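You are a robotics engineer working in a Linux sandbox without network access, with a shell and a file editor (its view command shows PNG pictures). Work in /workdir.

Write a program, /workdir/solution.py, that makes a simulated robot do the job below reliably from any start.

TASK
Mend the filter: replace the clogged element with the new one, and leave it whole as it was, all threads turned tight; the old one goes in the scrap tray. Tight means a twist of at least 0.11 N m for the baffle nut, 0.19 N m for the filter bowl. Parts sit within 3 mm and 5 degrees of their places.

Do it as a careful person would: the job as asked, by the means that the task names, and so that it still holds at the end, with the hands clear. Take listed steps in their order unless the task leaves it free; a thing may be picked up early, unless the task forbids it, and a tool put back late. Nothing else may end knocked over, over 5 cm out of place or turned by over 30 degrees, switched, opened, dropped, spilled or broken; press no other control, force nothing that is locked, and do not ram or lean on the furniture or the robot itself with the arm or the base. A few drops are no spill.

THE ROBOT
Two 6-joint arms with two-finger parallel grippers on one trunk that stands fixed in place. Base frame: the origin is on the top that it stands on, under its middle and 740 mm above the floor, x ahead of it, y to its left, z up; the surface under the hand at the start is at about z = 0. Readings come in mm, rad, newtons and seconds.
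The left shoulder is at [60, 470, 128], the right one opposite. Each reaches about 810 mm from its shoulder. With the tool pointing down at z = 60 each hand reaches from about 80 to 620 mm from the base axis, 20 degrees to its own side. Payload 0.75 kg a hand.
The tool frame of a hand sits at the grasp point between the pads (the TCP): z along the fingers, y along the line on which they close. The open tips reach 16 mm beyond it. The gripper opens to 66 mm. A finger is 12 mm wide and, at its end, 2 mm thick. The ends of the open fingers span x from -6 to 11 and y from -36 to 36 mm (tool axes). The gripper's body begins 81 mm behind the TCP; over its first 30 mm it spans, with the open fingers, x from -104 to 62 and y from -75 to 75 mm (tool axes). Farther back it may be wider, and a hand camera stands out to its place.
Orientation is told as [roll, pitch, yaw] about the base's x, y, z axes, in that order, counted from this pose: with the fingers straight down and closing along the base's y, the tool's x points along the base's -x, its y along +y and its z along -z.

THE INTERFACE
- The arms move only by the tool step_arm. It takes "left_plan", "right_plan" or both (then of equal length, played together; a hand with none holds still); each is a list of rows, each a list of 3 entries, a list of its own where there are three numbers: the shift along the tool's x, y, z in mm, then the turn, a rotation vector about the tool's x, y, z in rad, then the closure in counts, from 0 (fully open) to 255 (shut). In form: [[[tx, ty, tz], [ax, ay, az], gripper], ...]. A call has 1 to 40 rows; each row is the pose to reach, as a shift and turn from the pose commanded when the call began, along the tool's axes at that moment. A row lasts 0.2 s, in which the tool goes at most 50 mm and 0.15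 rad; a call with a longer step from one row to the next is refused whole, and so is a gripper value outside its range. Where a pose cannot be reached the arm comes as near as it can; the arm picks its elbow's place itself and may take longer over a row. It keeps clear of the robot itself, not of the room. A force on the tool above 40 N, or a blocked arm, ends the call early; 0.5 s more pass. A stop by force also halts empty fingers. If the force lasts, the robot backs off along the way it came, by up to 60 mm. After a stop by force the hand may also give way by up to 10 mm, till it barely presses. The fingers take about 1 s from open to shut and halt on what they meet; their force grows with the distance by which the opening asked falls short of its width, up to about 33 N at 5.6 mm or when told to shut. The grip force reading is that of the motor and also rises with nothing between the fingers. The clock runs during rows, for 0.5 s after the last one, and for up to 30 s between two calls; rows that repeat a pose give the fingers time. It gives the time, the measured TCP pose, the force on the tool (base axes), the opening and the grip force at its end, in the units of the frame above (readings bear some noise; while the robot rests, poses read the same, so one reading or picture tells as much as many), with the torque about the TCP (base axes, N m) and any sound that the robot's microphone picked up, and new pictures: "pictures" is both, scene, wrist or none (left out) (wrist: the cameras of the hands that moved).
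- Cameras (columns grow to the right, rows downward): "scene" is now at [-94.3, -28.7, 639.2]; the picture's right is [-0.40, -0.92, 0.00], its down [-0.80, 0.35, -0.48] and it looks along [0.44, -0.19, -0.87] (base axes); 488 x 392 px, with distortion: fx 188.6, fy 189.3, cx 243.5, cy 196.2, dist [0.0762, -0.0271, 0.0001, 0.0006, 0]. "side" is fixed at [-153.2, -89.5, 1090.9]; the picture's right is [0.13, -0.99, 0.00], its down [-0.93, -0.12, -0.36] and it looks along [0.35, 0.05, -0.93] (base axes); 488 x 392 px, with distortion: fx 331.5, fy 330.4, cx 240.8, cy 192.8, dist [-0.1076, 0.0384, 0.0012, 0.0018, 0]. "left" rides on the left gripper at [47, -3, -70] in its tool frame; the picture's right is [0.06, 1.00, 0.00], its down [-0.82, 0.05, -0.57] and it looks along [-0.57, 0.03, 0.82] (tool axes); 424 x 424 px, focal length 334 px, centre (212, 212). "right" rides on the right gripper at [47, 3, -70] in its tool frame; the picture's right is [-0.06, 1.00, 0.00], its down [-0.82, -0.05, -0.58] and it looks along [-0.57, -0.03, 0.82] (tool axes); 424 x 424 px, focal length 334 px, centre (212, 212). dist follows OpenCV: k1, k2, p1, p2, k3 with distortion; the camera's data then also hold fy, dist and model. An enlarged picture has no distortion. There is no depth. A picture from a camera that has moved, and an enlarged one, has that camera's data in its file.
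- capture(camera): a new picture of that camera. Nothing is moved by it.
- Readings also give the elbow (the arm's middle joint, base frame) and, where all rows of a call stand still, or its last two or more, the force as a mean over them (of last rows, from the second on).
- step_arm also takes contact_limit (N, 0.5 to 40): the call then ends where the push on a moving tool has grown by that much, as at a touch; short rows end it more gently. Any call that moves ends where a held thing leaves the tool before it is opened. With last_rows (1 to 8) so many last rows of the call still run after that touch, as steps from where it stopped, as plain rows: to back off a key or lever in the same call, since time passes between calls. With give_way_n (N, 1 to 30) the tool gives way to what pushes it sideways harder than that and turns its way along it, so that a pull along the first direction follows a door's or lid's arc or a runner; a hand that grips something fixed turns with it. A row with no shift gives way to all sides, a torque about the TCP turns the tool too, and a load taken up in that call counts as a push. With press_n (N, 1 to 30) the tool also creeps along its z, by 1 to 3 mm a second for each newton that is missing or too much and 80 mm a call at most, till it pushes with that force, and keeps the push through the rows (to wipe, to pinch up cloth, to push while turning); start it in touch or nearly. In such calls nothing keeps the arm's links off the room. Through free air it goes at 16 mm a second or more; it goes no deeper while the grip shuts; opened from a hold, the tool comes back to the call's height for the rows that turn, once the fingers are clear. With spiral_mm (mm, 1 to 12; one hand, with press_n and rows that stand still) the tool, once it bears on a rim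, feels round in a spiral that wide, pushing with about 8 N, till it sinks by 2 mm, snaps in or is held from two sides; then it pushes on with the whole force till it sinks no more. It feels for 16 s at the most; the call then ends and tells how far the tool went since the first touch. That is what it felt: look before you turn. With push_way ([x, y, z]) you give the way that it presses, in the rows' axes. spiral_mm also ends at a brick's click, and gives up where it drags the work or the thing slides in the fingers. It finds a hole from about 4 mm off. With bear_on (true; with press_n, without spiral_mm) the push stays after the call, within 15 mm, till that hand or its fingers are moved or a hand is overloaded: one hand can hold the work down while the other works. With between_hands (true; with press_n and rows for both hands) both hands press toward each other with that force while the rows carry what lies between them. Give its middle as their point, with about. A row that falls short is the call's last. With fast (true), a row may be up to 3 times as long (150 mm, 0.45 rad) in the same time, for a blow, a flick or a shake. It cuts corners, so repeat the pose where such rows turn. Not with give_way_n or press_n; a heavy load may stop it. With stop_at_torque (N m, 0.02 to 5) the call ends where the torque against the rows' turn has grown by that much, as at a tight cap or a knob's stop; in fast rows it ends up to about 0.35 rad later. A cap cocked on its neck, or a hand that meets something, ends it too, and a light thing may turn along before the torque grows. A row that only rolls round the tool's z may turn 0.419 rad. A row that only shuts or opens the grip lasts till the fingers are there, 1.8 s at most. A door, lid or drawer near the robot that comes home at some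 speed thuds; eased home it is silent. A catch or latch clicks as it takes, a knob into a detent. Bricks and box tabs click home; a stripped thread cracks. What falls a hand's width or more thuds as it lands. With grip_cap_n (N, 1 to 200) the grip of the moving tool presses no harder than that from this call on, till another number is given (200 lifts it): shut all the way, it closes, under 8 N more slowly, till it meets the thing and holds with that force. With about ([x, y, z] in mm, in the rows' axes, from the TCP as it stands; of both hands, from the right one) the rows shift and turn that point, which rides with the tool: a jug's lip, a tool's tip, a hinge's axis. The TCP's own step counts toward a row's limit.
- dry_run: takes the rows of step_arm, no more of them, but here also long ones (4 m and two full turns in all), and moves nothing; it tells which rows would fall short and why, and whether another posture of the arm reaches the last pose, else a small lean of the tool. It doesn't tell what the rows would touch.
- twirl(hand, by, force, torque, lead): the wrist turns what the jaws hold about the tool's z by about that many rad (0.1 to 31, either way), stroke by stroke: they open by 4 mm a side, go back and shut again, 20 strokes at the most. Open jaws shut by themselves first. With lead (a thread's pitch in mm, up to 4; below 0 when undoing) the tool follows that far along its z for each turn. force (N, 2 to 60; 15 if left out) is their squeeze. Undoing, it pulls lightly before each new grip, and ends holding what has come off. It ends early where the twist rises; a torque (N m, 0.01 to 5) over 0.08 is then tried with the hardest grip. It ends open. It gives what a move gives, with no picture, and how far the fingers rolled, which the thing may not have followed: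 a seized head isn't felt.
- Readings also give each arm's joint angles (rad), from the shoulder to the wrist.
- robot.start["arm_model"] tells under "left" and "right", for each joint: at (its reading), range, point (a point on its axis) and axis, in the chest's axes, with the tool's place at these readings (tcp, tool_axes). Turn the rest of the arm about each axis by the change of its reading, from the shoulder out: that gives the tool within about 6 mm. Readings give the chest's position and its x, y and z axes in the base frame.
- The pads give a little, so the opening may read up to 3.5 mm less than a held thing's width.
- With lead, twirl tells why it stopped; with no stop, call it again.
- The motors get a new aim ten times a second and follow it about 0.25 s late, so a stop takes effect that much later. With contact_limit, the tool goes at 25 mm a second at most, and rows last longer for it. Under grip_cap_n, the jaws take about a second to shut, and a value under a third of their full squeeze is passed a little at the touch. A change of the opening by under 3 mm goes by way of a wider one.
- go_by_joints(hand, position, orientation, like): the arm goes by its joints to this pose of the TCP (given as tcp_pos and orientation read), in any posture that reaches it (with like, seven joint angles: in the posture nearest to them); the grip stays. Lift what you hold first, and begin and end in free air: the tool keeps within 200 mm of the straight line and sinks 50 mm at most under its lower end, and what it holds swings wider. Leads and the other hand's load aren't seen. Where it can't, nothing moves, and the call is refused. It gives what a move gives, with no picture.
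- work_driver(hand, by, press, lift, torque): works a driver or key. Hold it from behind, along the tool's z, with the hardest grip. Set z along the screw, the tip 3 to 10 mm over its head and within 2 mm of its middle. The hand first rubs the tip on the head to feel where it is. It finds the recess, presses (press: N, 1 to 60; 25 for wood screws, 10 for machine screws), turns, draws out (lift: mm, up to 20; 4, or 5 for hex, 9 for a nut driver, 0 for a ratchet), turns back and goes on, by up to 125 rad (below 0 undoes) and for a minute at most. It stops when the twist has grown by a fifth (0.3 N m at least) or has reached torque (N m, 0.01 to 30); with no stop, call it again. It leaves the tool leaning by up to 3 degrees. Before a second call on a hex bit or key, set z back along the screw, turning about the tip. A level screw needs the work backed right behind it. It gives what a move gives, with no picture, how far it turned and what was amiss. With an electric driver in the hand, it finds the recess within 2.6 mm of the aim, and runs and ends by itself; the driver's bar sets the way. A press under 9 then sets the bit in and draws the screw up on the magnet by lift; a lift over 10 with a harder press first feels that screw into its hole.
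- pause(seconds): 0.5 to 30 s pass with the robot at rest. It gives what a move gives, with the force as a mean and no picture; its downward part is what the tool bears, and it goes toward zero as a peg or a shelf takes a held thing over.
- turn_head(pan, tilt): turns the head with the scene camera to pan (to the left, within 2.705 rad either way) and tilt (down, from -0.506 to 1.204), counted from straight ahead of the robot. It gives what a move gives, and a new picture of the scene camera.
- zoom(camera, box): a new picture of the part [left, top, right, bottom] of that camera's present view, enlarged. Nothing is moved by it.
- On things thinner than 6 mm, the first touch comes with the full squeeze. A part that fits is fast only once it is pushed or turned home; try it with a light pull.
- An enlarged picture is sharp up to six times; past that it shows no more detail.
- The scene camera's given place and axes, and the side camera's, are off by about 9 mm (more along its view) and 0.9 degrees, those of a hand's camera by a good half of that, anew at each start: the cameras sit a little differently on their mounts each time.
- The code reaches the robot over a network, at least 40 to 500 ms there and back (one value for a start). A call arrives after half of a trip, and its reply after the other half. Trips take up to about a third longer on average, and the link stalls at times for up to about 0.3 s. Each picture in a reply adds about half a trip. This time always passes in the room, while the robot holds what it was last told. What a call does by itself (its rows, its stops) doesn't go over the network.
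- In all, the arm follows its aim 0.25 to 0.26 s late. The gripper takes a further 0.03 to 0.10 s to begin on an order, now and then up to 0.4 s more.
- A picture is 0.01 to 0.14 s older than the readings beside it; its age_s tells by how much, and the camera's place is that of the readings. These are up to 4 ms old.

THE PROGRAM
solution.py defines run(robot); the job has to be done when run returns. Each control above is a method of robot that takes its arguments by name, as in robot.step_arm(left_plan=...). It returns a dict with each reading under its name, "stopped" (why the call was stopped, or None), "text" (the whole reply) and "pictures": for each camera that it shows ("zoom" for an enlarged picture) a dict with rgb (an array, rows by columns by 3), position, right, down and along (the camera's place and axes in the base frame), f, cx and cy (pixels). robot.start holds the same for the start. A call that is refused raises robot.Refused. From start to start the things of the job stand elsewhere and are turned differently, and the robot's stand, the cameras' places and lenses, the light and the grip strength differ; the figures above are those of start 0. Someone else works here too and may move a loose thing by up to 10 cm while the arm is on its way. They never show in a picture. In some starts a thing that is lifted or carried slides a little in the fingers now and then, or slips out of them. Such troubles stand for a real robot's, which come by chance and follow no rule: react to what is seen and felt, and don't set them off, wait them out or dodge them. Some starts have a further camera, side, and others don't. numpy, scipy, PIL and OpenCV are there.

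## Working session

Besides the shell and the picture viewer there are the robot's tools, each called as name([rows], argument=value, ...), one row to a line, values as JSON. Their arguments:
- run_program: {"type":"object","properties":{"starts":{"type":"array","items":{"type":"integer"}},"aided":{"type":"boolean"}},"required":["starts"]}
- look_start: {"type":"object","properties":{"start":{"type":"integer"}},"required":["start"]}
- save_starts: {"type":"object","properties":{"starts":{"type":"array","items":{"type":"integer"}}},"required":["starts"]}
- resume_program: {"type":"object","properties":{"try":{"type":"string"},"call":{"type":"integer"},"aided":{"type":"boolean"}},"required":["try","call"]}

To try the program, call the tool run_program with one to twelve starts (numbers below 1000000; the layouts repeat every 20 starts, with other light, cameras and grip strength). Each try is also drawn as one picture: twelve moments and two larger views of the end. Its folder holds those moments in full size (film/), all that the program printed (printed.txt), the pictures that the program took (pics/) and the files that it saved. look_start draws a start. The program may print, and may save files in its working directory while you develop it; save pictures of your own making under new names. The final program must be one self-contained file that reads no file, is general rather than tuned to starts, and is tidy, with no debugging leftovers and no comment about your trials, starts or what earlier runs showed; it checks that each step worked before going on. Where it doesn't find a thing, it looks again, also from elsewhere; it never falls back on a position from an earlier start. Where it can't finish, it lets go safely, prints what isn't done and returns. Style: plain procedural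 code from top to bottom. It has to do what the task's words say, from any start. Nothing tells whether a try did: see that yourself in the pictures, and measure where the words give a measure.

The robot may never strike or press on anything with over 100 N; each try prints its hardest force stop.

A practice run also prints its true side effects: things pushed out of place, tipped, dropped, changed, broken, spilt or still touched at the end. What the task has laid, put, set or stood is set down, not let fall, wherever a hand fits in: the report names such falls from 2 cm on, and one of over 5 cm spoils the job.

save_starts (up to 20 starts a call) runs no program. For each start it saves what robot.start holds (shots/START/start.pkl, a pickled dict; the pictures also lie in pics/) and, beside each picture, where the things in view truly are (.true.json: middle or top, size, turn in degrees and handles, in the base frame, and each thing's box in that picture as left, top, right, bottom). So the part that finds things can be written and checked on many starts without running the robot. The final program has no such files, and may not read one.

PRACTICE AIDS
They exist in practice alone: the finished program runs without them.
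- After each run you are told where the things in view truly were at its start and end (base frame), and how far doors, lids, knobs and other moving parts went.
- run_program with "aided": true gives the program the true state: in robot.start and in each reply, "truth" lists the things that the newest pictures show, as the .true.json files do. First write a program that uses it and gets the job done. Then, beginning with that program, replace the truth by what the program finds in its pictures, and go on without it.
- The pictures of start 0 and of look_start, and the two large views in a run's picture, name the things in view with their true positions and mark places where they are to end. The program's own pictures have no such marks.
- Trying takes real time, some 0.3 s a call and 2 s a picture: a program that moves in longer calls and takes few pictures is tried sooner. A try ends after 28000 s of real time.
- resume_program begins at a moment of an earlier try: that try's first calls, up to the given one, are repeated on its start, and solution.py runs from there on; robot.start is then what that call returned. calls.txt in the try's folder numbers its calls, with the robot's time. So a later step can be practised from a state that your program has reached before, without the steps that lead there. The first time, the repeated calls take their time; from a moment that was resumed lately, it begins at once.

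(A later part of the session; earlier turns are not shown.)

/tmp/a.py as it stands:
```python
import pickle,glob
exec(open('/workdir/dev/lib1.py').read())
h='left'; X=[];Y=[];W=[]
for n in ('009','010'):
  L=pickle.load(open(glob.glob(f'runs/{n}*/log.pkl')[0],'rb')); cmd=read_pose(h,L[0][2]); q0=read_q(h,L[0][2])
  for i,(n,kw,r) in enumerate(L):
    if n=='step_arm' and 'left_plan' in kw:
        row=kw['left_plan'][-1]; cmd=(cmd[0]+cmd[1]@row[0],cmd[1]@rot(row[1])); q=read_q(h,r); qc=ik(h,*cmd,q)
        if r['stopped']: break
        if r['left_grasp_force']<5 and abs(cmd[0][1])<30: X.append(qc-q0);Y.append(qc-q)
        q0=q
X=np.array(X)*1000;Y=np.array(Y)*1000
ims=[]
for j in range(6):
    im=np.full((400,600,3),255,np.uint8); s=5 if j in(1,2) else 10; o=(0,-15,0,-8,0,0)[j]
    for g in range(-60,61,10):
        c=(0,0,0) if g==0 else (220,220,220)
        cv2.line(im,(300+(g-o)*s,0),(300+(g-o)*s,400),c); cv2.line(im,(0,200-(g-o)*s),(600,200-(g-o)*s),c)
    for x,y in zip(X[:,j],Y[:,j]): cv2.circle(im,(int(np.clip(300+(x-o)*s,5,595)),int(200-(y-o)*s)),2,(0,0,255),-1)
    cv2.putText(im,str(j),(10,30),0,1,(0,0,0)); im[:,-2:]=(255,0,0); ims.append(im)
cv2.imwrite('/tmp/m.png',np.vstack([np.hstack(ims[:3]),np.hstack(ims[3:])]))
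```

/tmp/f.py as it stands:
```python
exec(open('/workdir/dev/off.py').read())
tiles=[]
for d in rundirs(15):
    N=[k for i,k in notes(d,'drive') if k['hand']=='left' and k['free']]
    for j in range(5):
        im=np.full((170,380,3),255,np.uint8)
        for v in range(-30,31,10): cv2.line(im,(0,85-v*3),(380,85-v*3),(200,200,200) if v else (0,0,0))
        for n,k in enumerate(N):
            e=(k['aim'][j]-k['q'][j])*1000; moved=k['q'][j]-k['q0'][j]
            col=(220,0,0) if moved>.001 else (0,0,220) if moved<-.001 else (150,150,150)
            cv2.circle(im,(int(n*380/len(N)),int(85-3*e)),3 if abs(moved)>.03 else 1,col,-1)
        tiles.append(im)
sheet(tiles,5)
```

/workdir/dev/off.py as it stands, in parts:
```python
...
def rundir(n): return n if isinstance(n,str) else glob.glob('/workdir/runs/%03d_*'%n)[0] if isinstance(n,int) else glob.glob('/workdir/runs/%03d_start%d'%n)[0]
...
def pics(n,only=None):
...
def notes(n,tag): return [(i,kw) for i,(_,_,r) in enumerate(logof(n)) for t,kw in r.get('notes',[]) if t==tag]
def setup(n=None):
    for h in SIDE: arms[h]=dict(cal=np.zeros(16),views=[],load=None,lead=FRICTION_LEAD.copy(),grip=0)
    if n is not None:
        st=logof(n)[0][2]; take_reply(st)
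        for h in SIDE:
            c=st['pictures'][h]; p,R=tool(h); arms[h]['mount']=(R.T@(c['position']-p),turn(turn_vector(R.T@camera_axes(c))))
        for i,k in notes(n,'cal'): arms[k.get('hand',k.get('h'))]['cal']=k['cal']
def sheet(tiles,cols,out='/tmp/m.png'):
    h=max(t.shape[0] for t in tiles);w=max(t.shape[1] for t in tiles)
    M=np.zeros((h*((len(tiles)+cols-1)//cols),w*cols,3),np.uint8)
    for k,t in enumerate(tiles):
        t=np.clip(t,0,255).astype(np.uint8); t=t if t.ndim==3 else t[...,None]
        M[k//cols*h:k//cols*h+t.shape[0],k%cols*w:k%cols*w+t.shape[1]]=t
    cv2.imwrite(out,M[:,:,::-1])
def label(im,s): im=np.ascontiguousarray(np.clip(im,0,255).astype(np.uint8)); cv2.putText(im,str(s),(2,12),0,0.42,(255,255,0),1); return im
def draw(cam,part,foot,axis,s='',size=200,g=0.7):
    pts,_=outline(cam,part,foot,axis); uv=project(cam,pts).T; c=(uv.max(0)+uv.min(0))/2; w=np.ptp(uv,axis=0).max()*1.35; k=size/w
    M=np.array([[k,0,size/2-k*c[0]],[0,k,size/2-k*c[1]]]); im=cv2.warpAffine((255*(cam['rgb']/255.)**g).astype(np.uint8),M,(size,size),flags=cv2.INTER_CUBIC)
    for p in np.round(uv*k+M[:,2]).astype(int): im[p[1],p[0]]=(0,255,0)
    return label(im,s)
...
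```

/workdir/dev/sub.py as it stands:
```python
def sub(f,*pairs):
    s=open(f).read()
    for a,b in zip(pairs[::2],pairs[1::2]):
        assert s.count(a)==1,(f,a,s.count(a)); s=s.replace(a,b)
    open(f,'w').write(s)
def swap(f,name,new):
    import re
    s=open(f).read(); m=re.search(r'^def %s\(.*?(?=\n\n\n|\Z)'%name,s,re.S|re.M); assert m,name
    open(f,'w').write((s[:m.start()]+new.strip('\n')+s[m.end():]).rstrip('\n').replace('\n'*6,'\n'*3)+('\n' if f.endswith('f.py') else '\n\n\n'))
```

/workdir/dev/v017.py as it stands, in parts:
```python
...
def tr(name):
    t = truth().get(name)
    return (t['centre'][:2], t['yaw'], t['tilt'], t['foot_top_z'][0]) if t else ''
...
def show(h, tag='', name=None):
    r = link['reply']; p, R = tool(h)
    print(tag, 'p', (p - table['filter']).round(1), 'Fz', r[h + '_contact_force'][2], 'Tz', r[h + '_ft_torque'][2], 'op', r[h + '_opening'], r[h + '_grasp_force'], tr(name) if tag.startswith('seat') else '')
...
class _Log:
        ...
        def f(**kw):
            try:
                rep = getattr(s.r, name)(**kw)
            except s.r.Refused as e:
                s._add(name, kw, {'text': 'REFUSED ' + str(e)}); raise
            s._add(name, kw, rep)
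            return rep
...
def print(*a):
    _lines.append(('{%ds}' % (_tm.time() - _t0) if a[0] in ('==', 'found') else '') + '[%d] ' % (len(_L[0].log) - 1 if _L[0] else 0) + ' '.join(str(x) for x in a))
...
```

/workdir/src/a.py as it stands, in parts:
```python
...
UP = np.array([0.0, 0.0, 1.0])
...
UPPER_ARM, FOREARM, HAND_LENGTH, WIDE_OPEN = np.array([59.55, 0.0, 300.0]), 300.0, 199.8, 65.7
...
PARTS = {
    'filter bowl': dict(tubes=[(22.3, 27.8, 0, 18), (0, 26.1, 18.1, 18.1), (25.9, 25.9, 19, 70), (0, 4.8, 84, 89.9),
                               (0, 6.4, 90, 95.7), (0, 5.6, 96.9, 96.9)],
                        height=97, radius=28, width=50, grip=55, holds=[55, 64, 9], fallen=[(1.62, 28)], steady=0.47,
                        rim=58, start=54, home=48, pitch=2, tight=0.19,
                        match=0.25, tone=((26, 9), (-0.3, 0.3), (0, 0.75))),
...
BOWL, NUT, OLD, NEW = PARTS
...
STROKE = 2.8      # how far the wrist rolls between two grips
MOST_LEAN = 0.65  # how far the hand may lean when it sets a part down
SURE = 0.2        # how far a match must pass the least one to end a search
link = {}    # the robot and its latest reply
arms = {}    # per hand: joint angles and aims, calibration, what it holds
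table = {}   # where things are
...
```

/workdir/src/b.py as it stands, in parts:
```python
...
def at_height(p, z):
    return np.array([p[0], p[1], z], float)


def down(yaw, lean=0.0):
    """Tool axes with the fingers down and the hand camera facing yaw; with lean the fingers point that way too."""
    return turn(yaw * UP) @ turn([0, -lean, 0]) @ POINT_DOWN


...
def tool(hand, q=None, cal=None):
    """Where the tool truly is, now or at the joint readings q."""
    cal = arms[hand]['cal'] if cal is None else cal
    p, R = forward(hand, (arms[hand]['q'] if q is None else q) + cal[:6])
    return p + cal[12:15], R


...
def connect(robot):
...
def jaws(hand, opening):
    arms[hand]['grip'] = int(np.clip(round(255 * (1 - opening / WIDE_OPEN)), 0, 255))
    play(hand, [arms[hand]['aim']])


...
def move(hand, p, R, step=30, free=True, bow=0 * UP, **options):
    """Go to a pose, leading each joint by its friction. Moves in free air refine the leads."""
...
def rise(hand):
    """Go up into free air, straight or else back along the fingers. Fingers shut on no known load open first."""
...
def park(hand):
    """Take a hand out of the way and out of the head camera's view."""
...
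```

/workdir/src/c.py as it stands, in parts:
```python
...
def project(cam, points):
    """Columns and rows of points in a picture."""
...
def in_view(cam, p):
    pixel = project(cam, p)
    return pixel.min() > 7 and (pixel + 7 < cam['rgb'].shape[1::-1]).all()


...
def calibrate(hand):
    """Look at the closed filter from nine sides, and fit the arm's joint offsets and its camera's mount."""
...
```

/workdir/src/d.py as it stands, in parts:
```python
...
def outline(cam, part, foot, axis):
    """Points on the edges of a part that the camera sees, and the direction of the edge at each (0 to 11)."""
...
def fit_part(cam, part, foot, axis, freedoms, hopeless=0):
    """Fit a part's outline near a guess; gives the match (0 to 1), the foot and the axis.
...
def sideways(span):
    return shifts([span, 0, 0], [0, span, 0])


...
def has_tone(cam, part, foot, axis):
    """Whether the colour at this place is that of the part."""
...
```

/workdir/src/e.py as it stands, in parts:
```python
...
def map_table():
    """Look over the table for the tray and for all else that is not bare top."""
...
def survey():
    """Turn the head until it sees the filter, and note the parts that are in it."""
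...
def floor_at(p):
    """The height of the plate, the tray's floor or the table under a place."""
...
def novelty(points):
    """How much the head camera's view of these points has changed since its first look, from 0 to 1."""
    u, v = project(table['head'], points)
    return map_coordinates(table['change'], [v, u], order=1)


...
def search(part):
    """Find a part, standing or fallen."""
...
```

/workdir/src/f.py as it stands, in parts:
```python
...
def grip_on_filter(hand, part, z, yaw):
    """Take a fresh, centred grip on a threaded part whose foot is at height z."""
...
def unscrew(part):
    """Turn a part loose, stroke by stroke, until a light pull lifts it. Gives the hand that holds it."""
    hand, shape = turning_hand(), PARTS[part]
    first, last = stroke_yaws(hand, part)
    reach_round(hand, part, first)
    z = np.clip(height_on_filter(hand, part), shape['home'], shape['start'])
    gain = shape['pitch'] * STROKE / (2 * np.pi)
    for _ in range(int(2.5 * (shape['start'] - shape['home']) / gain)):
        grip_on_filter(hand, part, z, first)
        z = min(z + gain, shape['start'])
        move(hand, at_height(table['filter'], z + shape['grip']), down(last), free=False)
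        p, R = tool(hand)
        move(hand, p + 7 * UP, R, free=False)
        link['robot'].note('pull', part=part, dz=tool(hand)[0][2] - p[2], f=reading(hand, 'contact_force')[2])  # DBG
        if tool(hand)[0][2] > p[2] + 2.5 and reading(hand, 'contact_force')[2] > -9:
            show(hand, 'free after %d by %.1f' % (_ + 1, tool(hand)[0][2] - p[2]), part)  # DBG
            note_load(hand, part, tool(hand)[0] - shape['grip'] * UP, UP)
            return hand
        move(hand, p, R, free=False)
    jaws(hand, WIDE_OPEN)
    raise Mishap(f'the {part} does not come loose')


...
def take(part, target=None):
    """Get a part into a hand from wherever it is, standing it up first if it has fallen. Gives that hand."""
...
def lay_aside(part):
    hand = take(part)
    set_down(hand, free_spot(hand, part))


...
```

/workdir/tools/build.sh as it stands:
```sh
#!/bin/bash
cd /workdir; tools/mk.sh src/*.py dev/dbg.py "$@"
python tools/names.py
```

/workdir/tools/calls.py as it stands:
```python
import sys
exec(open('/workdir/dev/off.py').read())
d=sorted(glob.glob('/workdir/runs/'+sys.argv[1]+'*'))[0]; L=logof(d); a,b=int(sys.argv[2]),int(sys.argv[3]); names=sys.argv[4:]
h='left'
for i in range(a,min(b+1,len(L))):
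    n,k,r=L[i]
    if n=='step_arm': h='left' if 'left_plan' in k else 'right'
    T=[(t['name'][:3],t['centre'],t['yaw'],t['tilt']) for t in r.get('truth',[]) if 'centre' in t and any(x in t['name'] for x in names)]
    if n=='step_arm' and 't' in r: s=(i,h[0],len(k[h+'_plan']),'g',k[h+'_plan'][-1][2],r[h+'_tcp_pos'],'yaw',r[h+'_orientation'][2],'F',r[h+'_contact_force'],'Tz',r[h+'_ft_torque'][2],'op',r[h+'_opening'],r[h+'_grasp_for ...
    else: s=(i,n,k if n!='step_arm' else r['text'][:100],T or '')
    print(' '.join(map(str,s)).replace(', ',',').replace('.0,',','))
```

resume_program(try="036_start521", call=117, aided=true)

```text
start 521: the program ran to its end; ended at 245 s after 8 calls; force stops 0; side effects: af bowl is still touched; picture: runs/039_start521/film.png
truly, at the start (base frame, mm): new element middle [120.0, 47.0, 18.0], turned -176.0 degrees; baffle nut middle [214.0, 0.0, 102.0], turned -90.0 degrees; filter bowl middle [214.0, 0.0, 97.0], turned -90.0 degrees; clogged element middle [214.0, 0.0, 76.0], turned -90.0 degrees; scrap tray top [202.0, -191.0, 4.0], turned -102.0 degrees; leaflet middle [454.0, 4.0, 133.0], turned -92.0 degrees; scrap tray middle [202.0, -191.0, 15.0], turned -102.0 degrees
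truly, at the end (base frame, mm): new element middle [120.0, 47.0, 18.0], turned -176.0 degrees; baffle nut middle [214.0, 0.0, 102.0], turned -90.0 degrees; filter bowl middle [214.0, 3.0, 108.0], turned -27.0 degrees; clogged element middle [214.0, 0.0, 76.0], turned -90.0 degrees; scrap tray top [202.0, -191.0, 4.0], turned -102.0 degrees; scrap tray middle [202.0, -191.0, 15.0], turned -102.0 degrees; leaflet middle [454.0, 4.0, 133.0], turned -92.0 degrees
([207.2,-5.0,114.2],2.49,[-0.5,0.3,-1.9],0.03,50.0,[([213.0,1.0,103.0],-44.0,1)],'')
([206.9,-3.5,117.5],2.489,[-2.3,2.5,-2.1],0.02,50.0,[([213.0,2.0,106.0],-44.0,1)],'')
([207.3,-2.4,118.8],2.491,[-1.8,4.0,-2.4],0.02,50.0,[([213.0,4.0,108.0],-44.0,1)],'')
([207.5,-2.7,119.1],2.548,[0.5,0.9,-0.7],0.01,50.0,[([214.0,3.0,108.0],-41.0,1)],'')
([207.7,-2.8,119.2],2.611,[0.0,2.1,-1.6],-0.01,50.0,[([214.0,3.0,108.0],-37.0,1)],'')
([207.7,-2.8,119.2],2.669,[0.3,0.0,-1.1],0.02,50.0,[([214.0,3.0,108.0],-34.0,1)],'')
([207.9,-2.8,119.3],2.729,[-1.5,1.8,-1.3],0.02,50.0,[([214.0,3.0,108.0],-30.0,1)],'')
([208.0,-2.9,119.5],2.791,[-1.4,3.1,-1.9],0.0,50.0,[([214.0,3.0,108.0],-27.0,1)],'')
```

```bash
cd /workdir && cp keep/solution_035_clean.py solution.py
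```

```text
(no output)
```

```bash
cd /workdir && python - <<'EOF'
exec(open('dev/sub.py').read())
sub('src/f.py','''    for _ in range(int(2.5 * (shape['start'] - shape['home']) / gain)):
        grip_on_filter(hand, part, z, first)
        z = min(z + gain, shape['start'])
        move(hand, at_height(table['filter'], z + shape['grip']), down(last), free=False)
''','''    for stroke in range(int(2.5 * (shape['start'] - shape['home']) / gain)):
        grip_on_filter(hand, part, z, first)
        if stroke or z < shape['start'] - 1.5:   # a part seen at the top of its thread may be loose already
            z = min(z + gain, shape['start'])
            move(hand, at_height(table['filter'], z + shape['grip']), down(last), free=False, stop_at_torque=JAMMED)
            if link['reply']['stopped']: show(hand, 'jammed in stroke %d' % stroke, part)  # DBG
''',"'free after %d by %.1f' % (_ + 1,","'free after %d by %.1f' % (stroke + 1,")
sub('src/a.py','''MOST_LEAN = 0.65''','''JAMMED = 0.6      # the twist in N m that ends an undoing stroke, before the fingers skid
MOST_LEAN = 0.65''')
EOF
cat > dev/back.py <<'EOF'

def run(robot):
    global height_on_filter
    connect(robot); survey(); calibrate('right'); calibrate('left'); map_table()
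    real = height_on_filter
    for part, ups in ((BOWL, (45, 45, 35, 35, 50, 50)), (NUT, (4, 4))):
        hand = unscrew(part)
        for k, up in enumerate(ups):
            try:
                p, R = tool(hand); move(hand, p + up * UP, R, 10, free=False)
                arms[hand]['part'] = None; jaws(hand, WIDE_OPEN); rise(hand)
                table['parts'][part] = (at_height(table['filter'], PARTS[part]['start']), UP)
                print('DROP', 'turn first' if k % 2 else 'pull first', tr(part))
                height_on_filter = (lambda h, p: min(real(h, p), PARTS[p]['start'] - 1.6)) if k % 2 else real
                unscrew(part)
            except Mishap as m:
                print('Mishap', m); take(part)
        height_on_filter = real
        lay_aside(part)
    park(hand); print('done')
EOF
tools/build.sh dev/back.py
```

```text
unused: []
```

run_program(starts=[218,476,521,462,473,479], aided=true)

```text
start 218: the program ran to its end; ended at 783 s after 345 calls; force stops 1, the hardest at 55 N; side effects: none; picture: runs/040_start218/film.png
truly, at the start (base frame, mm): new element middle [225.0, 200.0, 18.0], turned -154.0 degrees; baffle nut middle [264.0, 100.0, 102.0], turned -90.0 degrees; filter bowl middle [264.0, 100.0, 97.0], turned -90.0 degrees; clogged element middle [264.0, 100.0, 76.0], turned -90.0 degrees; scrap tray top [137.0, -101.0, 4.0], turned -118.0 degrees; leaflet middle [456.0, 30.0, 133.0], turned -87.0 degrees; scrap tray middle [137.0, -101.0, 15.0], turned -118.0 degrees
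truly, at the end (base frame, mm): new element middle [225.0, 200.0, 18.0], turned -154.0 degrees; baffle nut middle [134.0, 41.0, 9.0], turned 101.0 degrees; filter bowl middle [106.0, 146.0, 49.0], turned 75.0 degrees; clogged element middle [264.0, 100.0, 76.0], turned -90.0 degrees; scrap tray top [137.0, -101.0, 4.0], turned -118.0 degrees; leaflet middle [456.0, 30.0, 133.0], turned -87.0 degrees; scrap tray middle [137.0, -101.0, 15.0], turned -118.0 degrees
on the tool passed its limit at 55 N (the readings are from after the stop); the commanded pose is now the measured one

start 476: the program ran to its end; ended at 954 s after 415 calls; force stops 0; side effects: none; picture: runs/040_start476/film.png
truly, at the start (base frame, mm): new element middle [140.0, 172.0, 18.0], turned 130.0 degrees; baffle nut middle [264.0, 100.0, 102.0], turned -90.0 degrees; filter bowl middle [264.0, 100.0, 97.0], turned -90.0 degrees; clogged element middle [264.0, 100.0, 76.0], turned -90.0 degrees; scrap tray top [251.0, -140.0, 4.0], turned -69.0 degrees; scrap tray middle [251.0, -140.0, 15.0], turned -69.0 degrees; leaflet middle [532.0, 125.0, 133.0], turned -93.0 degrees
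truly, at the end (base frame, mm): new element middle [140.0, 172.0, 18.0], turned 130.0 degrees; baffle nut middle [8.0, 163.0, 9.0], turned -42.0 degrees; filter bowl middle [265.0, 274.0, 49.0], turned 173.0 degrees; clogged element middle [264.0, 100.0, 76.0], turned -90.0 degrees; scrap tray top [251.0, -140.0, 4.0], turned -69.0 degrees; scrap tray middle [251.0, -140.0, 15.0], turned -69.0 degrees; leaflet holder middle [579.0, 640.0, 107.0], turned -90.0 degrees
[415] done

start 521: the program ran to its end; ended at 409 s after 185 calls; force stops 0; side effects: none; picture: runs/040_start521/film.png
truly, at the start (base frame, mm): new element middle [120.0, 47.0, 18.0], turned -176.0 degrees; baffle nut middle [214.0, 0.0, 102.0], turned -90.0 degrees; filter bowl middle [214.0, 0.0, 97.0], turned -90.0 degrees; clogged element middle [214.0, 0.0, 76.0], turned -90.0 degrees; scrap tray top [202.0, -191.0, 4.0], turned -102.0 degrees; leaflet middle [454.0, 4.0, 133.0], turned -92.0 degrees; scrap tray middle [202.0, -191.0, 15.0], turned -102.0 degrees
truly, at the end (base frame, mm): new element middle [120.0, 47.0, 18.0], turned -176.0 degrees; baffle nut middle [214.0, 0.0, 102.0], turned -90.0 degrees; filter bowl middle [225.0, -18.0, 121.0], turned -60.0 degrees; clogged element middle [214.0, 0.0, 76.0], turned -90.0 degrees; scrap tray top [202.0, -191.0, 4.0], turned -102.0 degrees; scrap tray middle [202.0, -191.0, 15.0], turned -102.0 degrees; leaflet middle [454.0, 4.0, 133.0], turned -92.0 degrees; leaflet holder middle [529.0, 540.0, 107.0], turned -90.0 degrees
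", line 869, in search
    raise Mishap(f'the {part} is not in view')
<run_path>.Mishap: the filter bowl is not in view

start 462: the program ran to its end; ended at 451 s after 229 calls; force stops 0; side effects: none; picture: runs/040_start462/film.png
truly, at the start (base frame, mm): new element middle [282.0, 200.0, 18.0], turned 68.0 degrees; baffle nut middle [314.0, 0.0, 102.0], turned -90.0 degrees; filter bowl middle [314.0, 0.0, 97.0], turned -90.0 degrees; clogged element middle [314.0, 0.0, 76.0], turned -90.0 degrees; scrap tray top [199.0, -111.0, 4.0], turned -84.0 degrees; scrap tray middle [199.0, -111.0, 15.0], turned -84.0 degrees; leaflet middle [502.0, 47.0, 133.0], turned -96.0 degrees
truly, at the end (base frame, mm): new element middle [282.0, 200.0, 18.0], turned 68.0 degrees; baffle nut middle [314.0, 0.0, 102.0], turned -90.0 degrees; filter bowl middle [295.0, 18.0, 123.0], turned 116.0 degrees; clogged element middle [314.0, 0.0, 76.0], turned -90.0 degrees; scrap tray top [199.0, -111.0, 4.0], turned -84.0 degrees; scrap tray middle [199.0, -111.0, 15.0], turned -84.0 degrees; leaflet middle [502.0, 47.0, 133.0], turned -96.0 degrees
", line 869, in search
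    raise Mishap(f'the {part} is not in view')
<run_path>.Mishap: the filter bowl is not in view

start 473: the program ran to its end; ended at 728 s after 338 calls; force stops 0; side effects: none; picture: runs/040_start473/film.png
truly, at the start (base frame, mm): new element middle [184.0, 29.0, 18.0], turned -113.0 degrees; baffle nut middle [164.0, -50.0, 102.0], turned -90.0 degrees; filter bowl middle [164.0, -50.0, 97.0], turned -90.0 degrees; clogged element middle [164.0, -50.0, 76.0], turned -90.0 degrees; scrap tray top [155.0, -203.0, 4.0], turned -83.0 degrees; leaflet holder middle [479.0, 490.0, 107.0], turned -90.0 degrees; scrap tray middle [155.0, -203.0, 15.0], turned -83.0 degrees; leaflet middle [373.0, 49.0, 133.0], turned -101.0 degrees
truly, at the end (base frame, mm): new element middle [184.0, 29.0, 18.0], turned -113.0 degrees; baffle nut middle [307.0, -311.0, 9.0], turned -106.0 degrees; filter bowl middle [-12.0, -161.0, 49.0], turned 19.0 degrees; clogged element middle [164.0, -50.0, 76.0], turned -90.0 degrees; scrap tray top [155.0, -203.0, 4.0], turned -83.0 degrees; leaflet holder middle [479.0, 490.0, 107.0], turned -90.0 degrees; scrap tray middle [155.0, -203.0, 15.0], turned -83.0 degrees
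[338] done

start 479: the program ran to its end; ended at 904 s after 421 calls; force stops 0; side effects: none; picture: runs/040_start479/film.png
truly, at the start (base frame, mm): new element middle [176.0, 140.0, 18.0], turned 46.0 degrees; baffle nut middle [164.0, 0.0, 102.0], turned -90.0 degrees; filter bowl middle [164.0, 0.0, 97.0], turned -90.0 degrees; clogged element middle [164.0, 0.0, 76.0], turned -90.0 degrees; scrap tray top [115.0, -166.0, 4.0], turned -68.0 degrees; leaflet middle [354.0, -32.0, 133.0], turned -95.0 degrees; scrap tray middle [115.0, -166.0, 15.0], turned -68.0 degrees
truly, at the end (base frame, mm): new element middle [196.0, 160.0, 18.0], turned 35.0 degrees; baffle nut middle [239.0, 303.0, 9.0], turned -92.0 degrees; filter bowl middle [43.0, 156.0, 49.0], turned 82.0 degrees; clogged element middle [164.0, 0.0, 76.0], turned -90.0 degrees; scrap tray top [115.0, -166.0, 4.0], turned -68.0 degrees; leaflet holder middle [479.0, 540.0, 107.0], turned -90.0 degrees; scrap tray middle [115.0, -166.0, 15.0], turned -68.0 degrees
[421] done
```

```bash
cd /workdir && cp keep/solution_035_clean.py solution.py; for d in runs/040_*; do echo $d; grep -h "DROP\|jammed\|free after\|Mishap\|Error\|done\|regrip" $d/out.txt | sed -e 's/^\[[0-9]*\] //' -e 's/ first.*//' -e 's/\(free after [0-9]*\).*/\1/' | cut -c1-110 | tr '\n' '|'; echo; done
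```

```text
runs/040_start218
free after 7|DROP pull|free after 1|DROP turn|jammed in stroke 0 p [  0.2  -0.1 105.3] Fz -1.2 Tz 0.0 op 49.6 28.4 |free after 1|DROP pull|free after 1|DROP turn|jammed in stroke 0 p [ -0.1   0.  106.9] Fz 0.8 Tz 0.03 op 49.2 28.0 |free after 1|DROP pull|free after 1|DROP turn|jammed in stroke 0 p [ -0.   -0.2 108. ] Fz -0.9 Tz 0.06 op 49.5 28.7 |free after 1|free after 14|DROP pull|Mishap the baffle nut is no longer at [245. 101. 100.]|    raise Mishap(f'the {part} is no longer at {foot.round()}')|<run_path>.Mishap: the baffle nut is no longer at [245. 101. 100.]|    print('Mishap', m); take(part)|    raise Mishap(stopped)|<run_path>.Mishap: stopped in row 4 (left hand): the force on the tool passed its limit at 55 N (the readings |
runs/040_start462
free after 7|DROP pull|free after 1|DROP turn|jammed in stroke 0 p [  1.1  -0.5 108.5] Fz -0.4 Tz 0.04 op 49.4 32.7 |free after 1|DROP pull|free after 1|DROP turn|free after 1|DROP pull|jammed in stroke 1 p [  0.2  -0.1 109. ] Fz -4.4 Tz 0.07 op 48.5 29.3 |free after 2|DROP turn|Mishap the filter bowl is no longer at [331.  -1.  53.]|    raise Mishap(f'the {part} is no longer at {foot.round()}')|<run_path>.Mishap: the filter bowl is no longer at [331.  -1.  53.]|    print('Mishap', m); take(part)|    raise Mishap(f'the {part} is not in view')|<run_path>.Mishap: the filter bowl is not in view|
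runs/040_start473
free after 7|DROP pull|free after 1|DROP turn|jammed in stroke 0 p [  0.2  -0.7 106. ] Fz -0.9 Tz 0.01 op 48.5 28.4 |free after 1|DROP pull|free after 1|DROP turn|jammed in stroke 0 p [  0.4  -0.2 106.6] Fz -1.5 Tz 0.02 op 50.3 32.5 |jammed in stroke 1 p [  0.2  -0.2 108.5] Fz -0.9 Tz 0.02 op 48.4 28.3 |free after 2|DROP pull|free after 1|DROP turn|jammed in stroke 0 p [ -0.   -0.6 106.7] Fz -0.6 Tz 0.04 op 49.7 33.2 |free after 1|free after 14|DROP pull|free after 1|DROP turn|jammed in stroke 0 p [  5.5  -4.3 119.8] Fz 0.1 Tz 0.02 op 22.3 33.3 |free after 1|done|
runs/040_start476
free after 11|DROP pull|free after 1|DROP turn|free after 1|DROP pull|free after 1|DROP turn|jammed in stroke 0 p [  3.8  -0.9 107.5] Fz -3.6 Tz 0.03 op 48.6 30.3 |jammed in stroke 1 p [  3.5  -0.4 108. ] Fz 0.3 Tz 0.06 op 49.0 28.7 |jammed in stroke 2 p [  0.    0.8 108.5] Fz -0.7 Tz 0.01 op 48.7 29.0 |jammed in stroke 3 p [  1.1   0.7 107.8] Fz 0.5 Tz 0.06 op 48.2 27.6 |free after 4|DROP pull|free after 1|DROP turn|jammed in stroke 0 p [  0.8  -0.2 107.8] Fz -2.5 Tz 0.01 op 49.5 33.2 |free after 1|free after 14|DROP pull|Mishap the baffle nut is no longer at [258. 110. 100.]|DROP turn|Mishap the baffle nut is no longer at [258. 110. 100.]|done|
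runs/040_start479
free after 7|DROP pull|free after 1|DROP turn|jammed in stroke 0 p [  1.5  -1.3 105.8] Fz -2.0 Tz 0.1 op 48.9 33.0 |free after 1|DROP pull|free after 1|DROP turn|jammed in stroke 0 p [  1.3  -0.5 106.6] Fz 0.6 Tz 0.05 op 49.9 33.2 |free after 1|DROP pull|free after 1|DROP turn|jammed in stroke 0 p [  1.5  -1.1 106.6] Fz 0.2 Tz 0.06 op 49.8 33.1 |free after 1|free after 14|DROP pull|Mishap the baffle nut is no longer at [162.  -1. 100.]|DROP turn|Mishap the baffle nut is no longer at [162.  -1. 100.]|done|
runs/040_start521
free after 7|DROP pull|free after 1|DROP turn|jammed in stroke 0 p [  2.2  -1.2 108.6] Fz 1.0 Tz 0.06 op 49.7 31.5 |jammed in stroke 1 p [  3.6  -1.6 107. ] Fz -1.0 Tz 0.08 op 48.5 31.3 |jammed in stroke 2 p [ -0.4   0.5 107.4] Fz 0.5 Tz 0.03 op 48.6 27.6 |free after 3|DROP pull|Mishap the filter bowl is no longer at [220.   8.  53.]|    raise Mishap(f'the {part} is no longer at {foot.round()}')|<run_path>.Mishap: the filter bowl is no longer at [220.   8.  53.]|    print('Mishap', m); take(part)|    raise Mishap(f'the {part} is not in view')|<run_path>.Mishap: the filter bowl is not in view|
```

```bash
cd /workdir
for s in 218 479; do echo == $s; awk '/free after 14/{f=1} f' runs/040_start$s/out.txt | grep -v "restate\|File\|\^\|^ \|stops so" | cut -c1-170 | head -22; done; for s in 521 462; do echo == $s;  grep -v "restate\|File\|\^\|^ " runs/040_start$s/out.txt | tail -7 | cut -c1-170; done
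cat > /tmp/t.py <<'EOF'
exec(open('/workdir/dev/off.py').read())
import re
tiles=[]
for s in (521,462,218,479):
    d=rundir((40,s)); n=int(re.search(r'\[(\d+)\] Mishap',open(d+'/out.txt').read()).group(1))
    P=pics(d,lambda i,c:i>=n)
    tiles.append(label(cv2.resize(P[0][2]['rgb'],(310,310)),(s,P[0][0])))
    z=[p for p in P if p[1]=='zoom' and abs(p[2]['kw']['box'][2]-p[2]['kw']['box'][0]-122)<2]
    tiles.append(label(cv2.resize(z[0][2]['rgb'][z[0][2]['rgb'].shape[0]//4:-z[0][2]['rgb'].shape[0]//4,z[0][2]['rgb'].shape[1]*3//10:-z[0][2]['rgb'].shape[1]*3//10],(310,310)),z[0][0]) if z else np.zeros((310,310,3)))
sheet(tiles,4)
EOF
python /tmp/t.py
```

```text
== 218
[295] free after 14 by 6.6 p [ -0.6   0.8 129.6] Fz -2.7 Tz -0.02 op 23.7 27.8 
[298] DROP pull first ([134.0, 41.0], 101.0, 180, 0.0)
[303] plain 0.26
[303] see baffle nut 0.26 [246.22  99.87  90.54] err [131.7  58.1  90. ] tilt 180
[303] Mishap the baffle nut is no longer at [245. 101. 100.]
{630s}[338] found baffle nut ['0.50', '0.47', '0.47'] err [169.5  86.   11.9] tilt 180
[338] grasp baffle nut ['2.84 left 4.1 -0.01 0.0 11', '2.86 left 4.1 -0.01 0.3 11']
[342] plain 0.33
[342] see baffle nut 0.51 [277.11 104.94  12.81] err [154.3  63.3   5.6] tilt 180
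[343] go: off left [1.49 0.83 7.34] 2.5 True
[344] see baffle nut 0.61 [277.05  95.04  11.95] err [154.3  53.4   5.1] tilt 180
[345]    >> ['stopped in row 4 (left hand): the force on the tool passed its limit at 55 N (the readings are from after the stop); the commanded pose is now the mea']
[345] Traceback (most recent call last):
<run_path>.Mishap: the baffle nut is no longer at [245. 101. 100.]

During handling of the above exception, another exception occurred:

Traceback (most recent call last):
<run_path>.Mishap: stopped in row 4 (left hand): the force on the tool passed its limit at 55 N (the readings are from after the stop); the commanded pose is now the meas

== 479
[292] free after 14 by 5.1 p [ -0.8   2.9 128.2] Fz -2.3 Tz 0.0 op 23.2 33.0 
[295] DROP pull first ([160.0, 124.0], -110.0, 105, -10.0)
[300] plain 0.24
[300] see baffle nut 0.24 [165.65   0.35  89.35] err [   7.4 -122.7   83.8] tilt 105
[300] Mishap the baffle nut is no longer at [162.  -1. 100.]
{562s}[320] found baffle nut ['0.57', '0.57'] err [-1.8  2.5 -1. ] tilt 105
[320] grasp baffle nut ['0.71 left 1.1 0.01 0.0 11', '1.00 left 4.2 -0.01 0.0 11']
[324] see baffle nut 0.62 [168.31 121.16  15.63] err [ 2.1  0.2 -0.7] tilt 105
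[326] see baffle nut 0.52 [169.33 121.37  14.2 ] err [ 3.   0.5 -1.6] tilt 105
[328] see baffle nut 0.59 [169.68 121.46  14.67] err [ 3.5  0.7 -1.3] tilt 105
[333] load 0.61 [-4.87 -0.    5.74] tilt 55.7 err [ 3.3 -0.3  1.5] tilt 110
[335] load 0.59 [-4.89  0.    5.81] tilt 55.8 err [4.4 0.6 2.7] tilt 109
[339] down p [ 75.7 304.3  24.7] Fz 11.3 Tz -0.03 op 30.1 33.5 
[343] see baffle nut 0.53 [247.41 298.    18.41] err [ 7.2 -1.4  1. ] tilt 105
[343] grasp baffle nut ['0.00 left 0.3 0.70 0.0 11', '0.15 left 0.3 0.55 0.0 11']
[348] see baffle nut 0.78 [242.71 298.67  15.65] err [ 2.1 -0.8 -0.7] tilt 105
[350] see baffle nut 0.78 [247.11 299.3   15.66] err [ 6.4 -0.3 -0.7] tilt 105
[352] see baffle nut 0.73 [247.12 299.51  15.47] err [ 6.4 -0.1 -0.8] tilt 105
[356] load 0.71 [-7.33  0.   15.59] tilt 52.6 err [ 4.6 -1.3  0.2] tilt 28
[358] load 0.71 [-7.27  0.   15.55] tilt 52.5 err [ 5.1 -0.7  0.7] tilt 27
[363] down p [ 83.9 301.2  24.3] Fz 9.8 Tz 0.0 op 23.5 33.0 
[367] see baffle nut 0.78 [238.29 301.69   0.  ] err [ 5.  -0.3 -0.5] tilt 0
== 521
<run_path>.Mishap: the filter bowl is no longer at [220.   8.  53.]

During handling of the above exception, another exception occurred:

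Traceback (most recent call last):
<run_path>.Mishap: the filter bowl is not in view

== 462
<run_path>.Mishap: the filter bowl is no longer at [331.  -1.  53.]

During handling of the above exception, another exception occurred:

Traceback (most recent call last):
<run_path>.Mishap: the filter bowl is not in view
```

View /tmp/m.png

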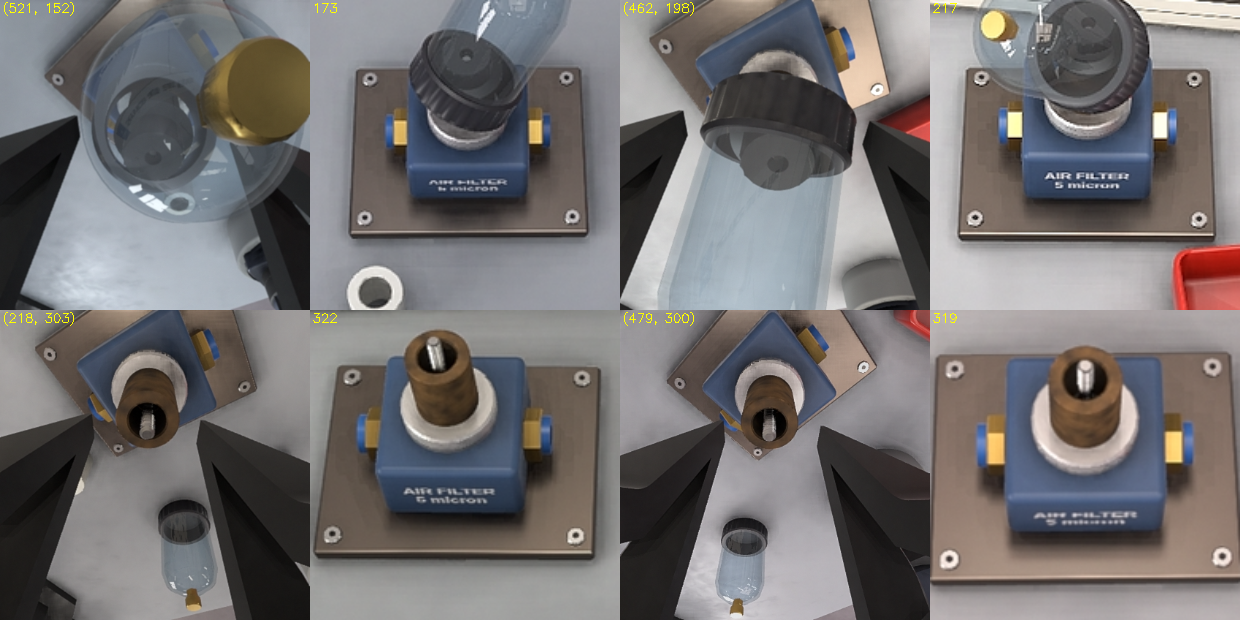

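```bash
cd /workdir && python tools/calls.py 040_start521 144 153 bowl | grep -v capture | sed 's/Tz.*\[(/[(/' | cut -c1-150; python tools/calls.py 040_start462 190 199 bowl | grep -v capture | sed 's/Tz.*\[(/[(/'| cut -c1-150
cat > /tmp/t.py <<'EOF'
exec(open('/workdir/dev/off.py').read())
d=rundir((40,218)); setup(); k=notes(d,'filter')[0][1]; table['filter'],table['yaw']=k['F'],k['yaw']
P=pics(d,lambda i,c:c=='scene' or (c=='zoom' and i>303)); S=[p for p in P if p[1]=='scene']; table['head']=S[1][2]; table['misses']=[]
table['change']=np.clip((notes(d,'change')[-1][1]['change']-0.04)/0.08,0,1); m=notes(d,'map')[-2][1]; table['tray']=m['tray']; table['clutter']=m['clutter']
foot=np.array([134,41,17.])-[264,100,0]+k['F']; print(foot,k); tiles=[]
for i,c,p,r in P:
    if c=='zoom' and in_view(p,foot):
        f=fit_part(p,NUT,foot,-UP,sideways(20)); print(i,'%.2f'%f[0],f[1],has_tone(p,NUT,*f[1:]),'nov %.2f'%novelty(outline(p,NUT,*f[1:])[0]).mean(),floor_at(f[1]))
        u,v=np.int32(project(p,foot)); tiles.append(draw(p,NUT,*f[1:],i)); tiles.append(cv2.resize(p['rgb'],(250,200)))
sheet(tiles[:8],4)
EOF
python /tmp/t.py
```

```text
144 l 5 g 255 [207.1,-5.7,168.2] yaw 2.873 F [-0.3,-1.1,-3.1] [('fil',[213,-1,155.0],-64,3)]
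145 l 1 g 0 [207.2,-5.5,170.9] yaw 2.873 F [1.4,-2.4,-1.2] [('fil',[225,-18,121.0],-60,33)]
146 l 3 g 0 [207.2,-5.7,183.5] yaw 2.861 F [-0.6,-0.5,-2.2] [('fil',[225,-18,121.0],-60,33)]
147 go_by_joints {'hand': 'left','position': [207.20000000000005,-5.700000000000145,183.49999999999994],'orientation': [0.11000000000000032,-0.0329999
148 l 5 g 0 [206.6,-5.1,180.6] yaw 2.477 F [-2.9,6.1,-3.1] [('fil',[225,-18,121.0],-60,33)]
149 l 1 g 3 [206.6,-5.2,180.7] yaw 2.477 F [-3.1,6,-2.8] [('fil',[225,-18,121.0],-60,33)]
150 l 5 g 3 [207.3,-6.3,140.9] yaw 2.483 F [-0.2,-1.6,1.5] [('fil',[225,-18,121.0],-60,33)]
151 l 4 g 3 [207.2,-6.6,117.3] yaw 2.483 F [0.5,-1,1.9] [('fil',[225,-18,121.0],-60,33)]
153 l 8 g 3 [206.4,-4.9,180.3] yaw 2.466 F [-0.3,0,-2.4] [('fil',[225,-18,121.0],-60,33)]
190 l 2 g 255 [312.1,-9.1,125.6] yaw 2.906 F [0.2,-1.9,-3.1] [('fil',[315,-1,120.0],119,1)]
191 l 7 g 255 [312.6,-9.4,186.8] yaw 2.91 F [-3.8,7.3,-3.6] [('fil',[316,-1,180.0],119,2)]
192 l 1 g 0 [312.6,-9.5,186.8] yaw 2.91 F [-2.7,3.1,-1.1] [('fil',[295,18,123.0],116,38)]
193 go_by_joints {'hand': 'left','position': [312.59999999999997,-9.500000000000002,186.8000000000001],'orientation': [0.04500000000000015,0.070000000
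194 l 4 g 0 [310.4,-8.8,177.8] yaw 2.648 F [-2.7,5.1,-2.1] [('fil',[295,18,123.0],116,38)]
195 l 1 g 3 [310.4,-8.8,177.7] yaw 2.648 F [-2.2,4.8,-2.0] [('fil',[295,18,123.0],116,38)]
196 l 6 g 3 [309.9,-7.8,136.7] yaw 2.646 F [5,-9,1.6] [('fil',[295,18,123.0],116,38)]
197 l 4 g 3 [310.4,-7.6,109.8] yaw 2.637 F [0.9,-1.5,2.3] [('fil',[295,18,123.0],116,38)]
199 l 8 g 3 [310,-7.3,177.4] yaw 2.641 F [-4,7.5,-1.9] [('fil',[295,18,123.0],116,38)]
[114.55  41.76  17.  ] {'F': array([244.55, 100.76,   0.  ]), 'yaw': np.float64(-0.007059979830414317)}
307 0.51 [114.63  42.01  17.  ] True nov 1.00 0
309 0.47 [115.03  42.12  17.  ] True nov 1.00 0
310 0.43 [114.43  42.32  17.  ] True nov 1.00 0
322 0.49 [114.97  41.94  17.  ] True nov 1.00 0
338 0.51 [114.79  42.01  17.  ] True nov 1.00 0
```

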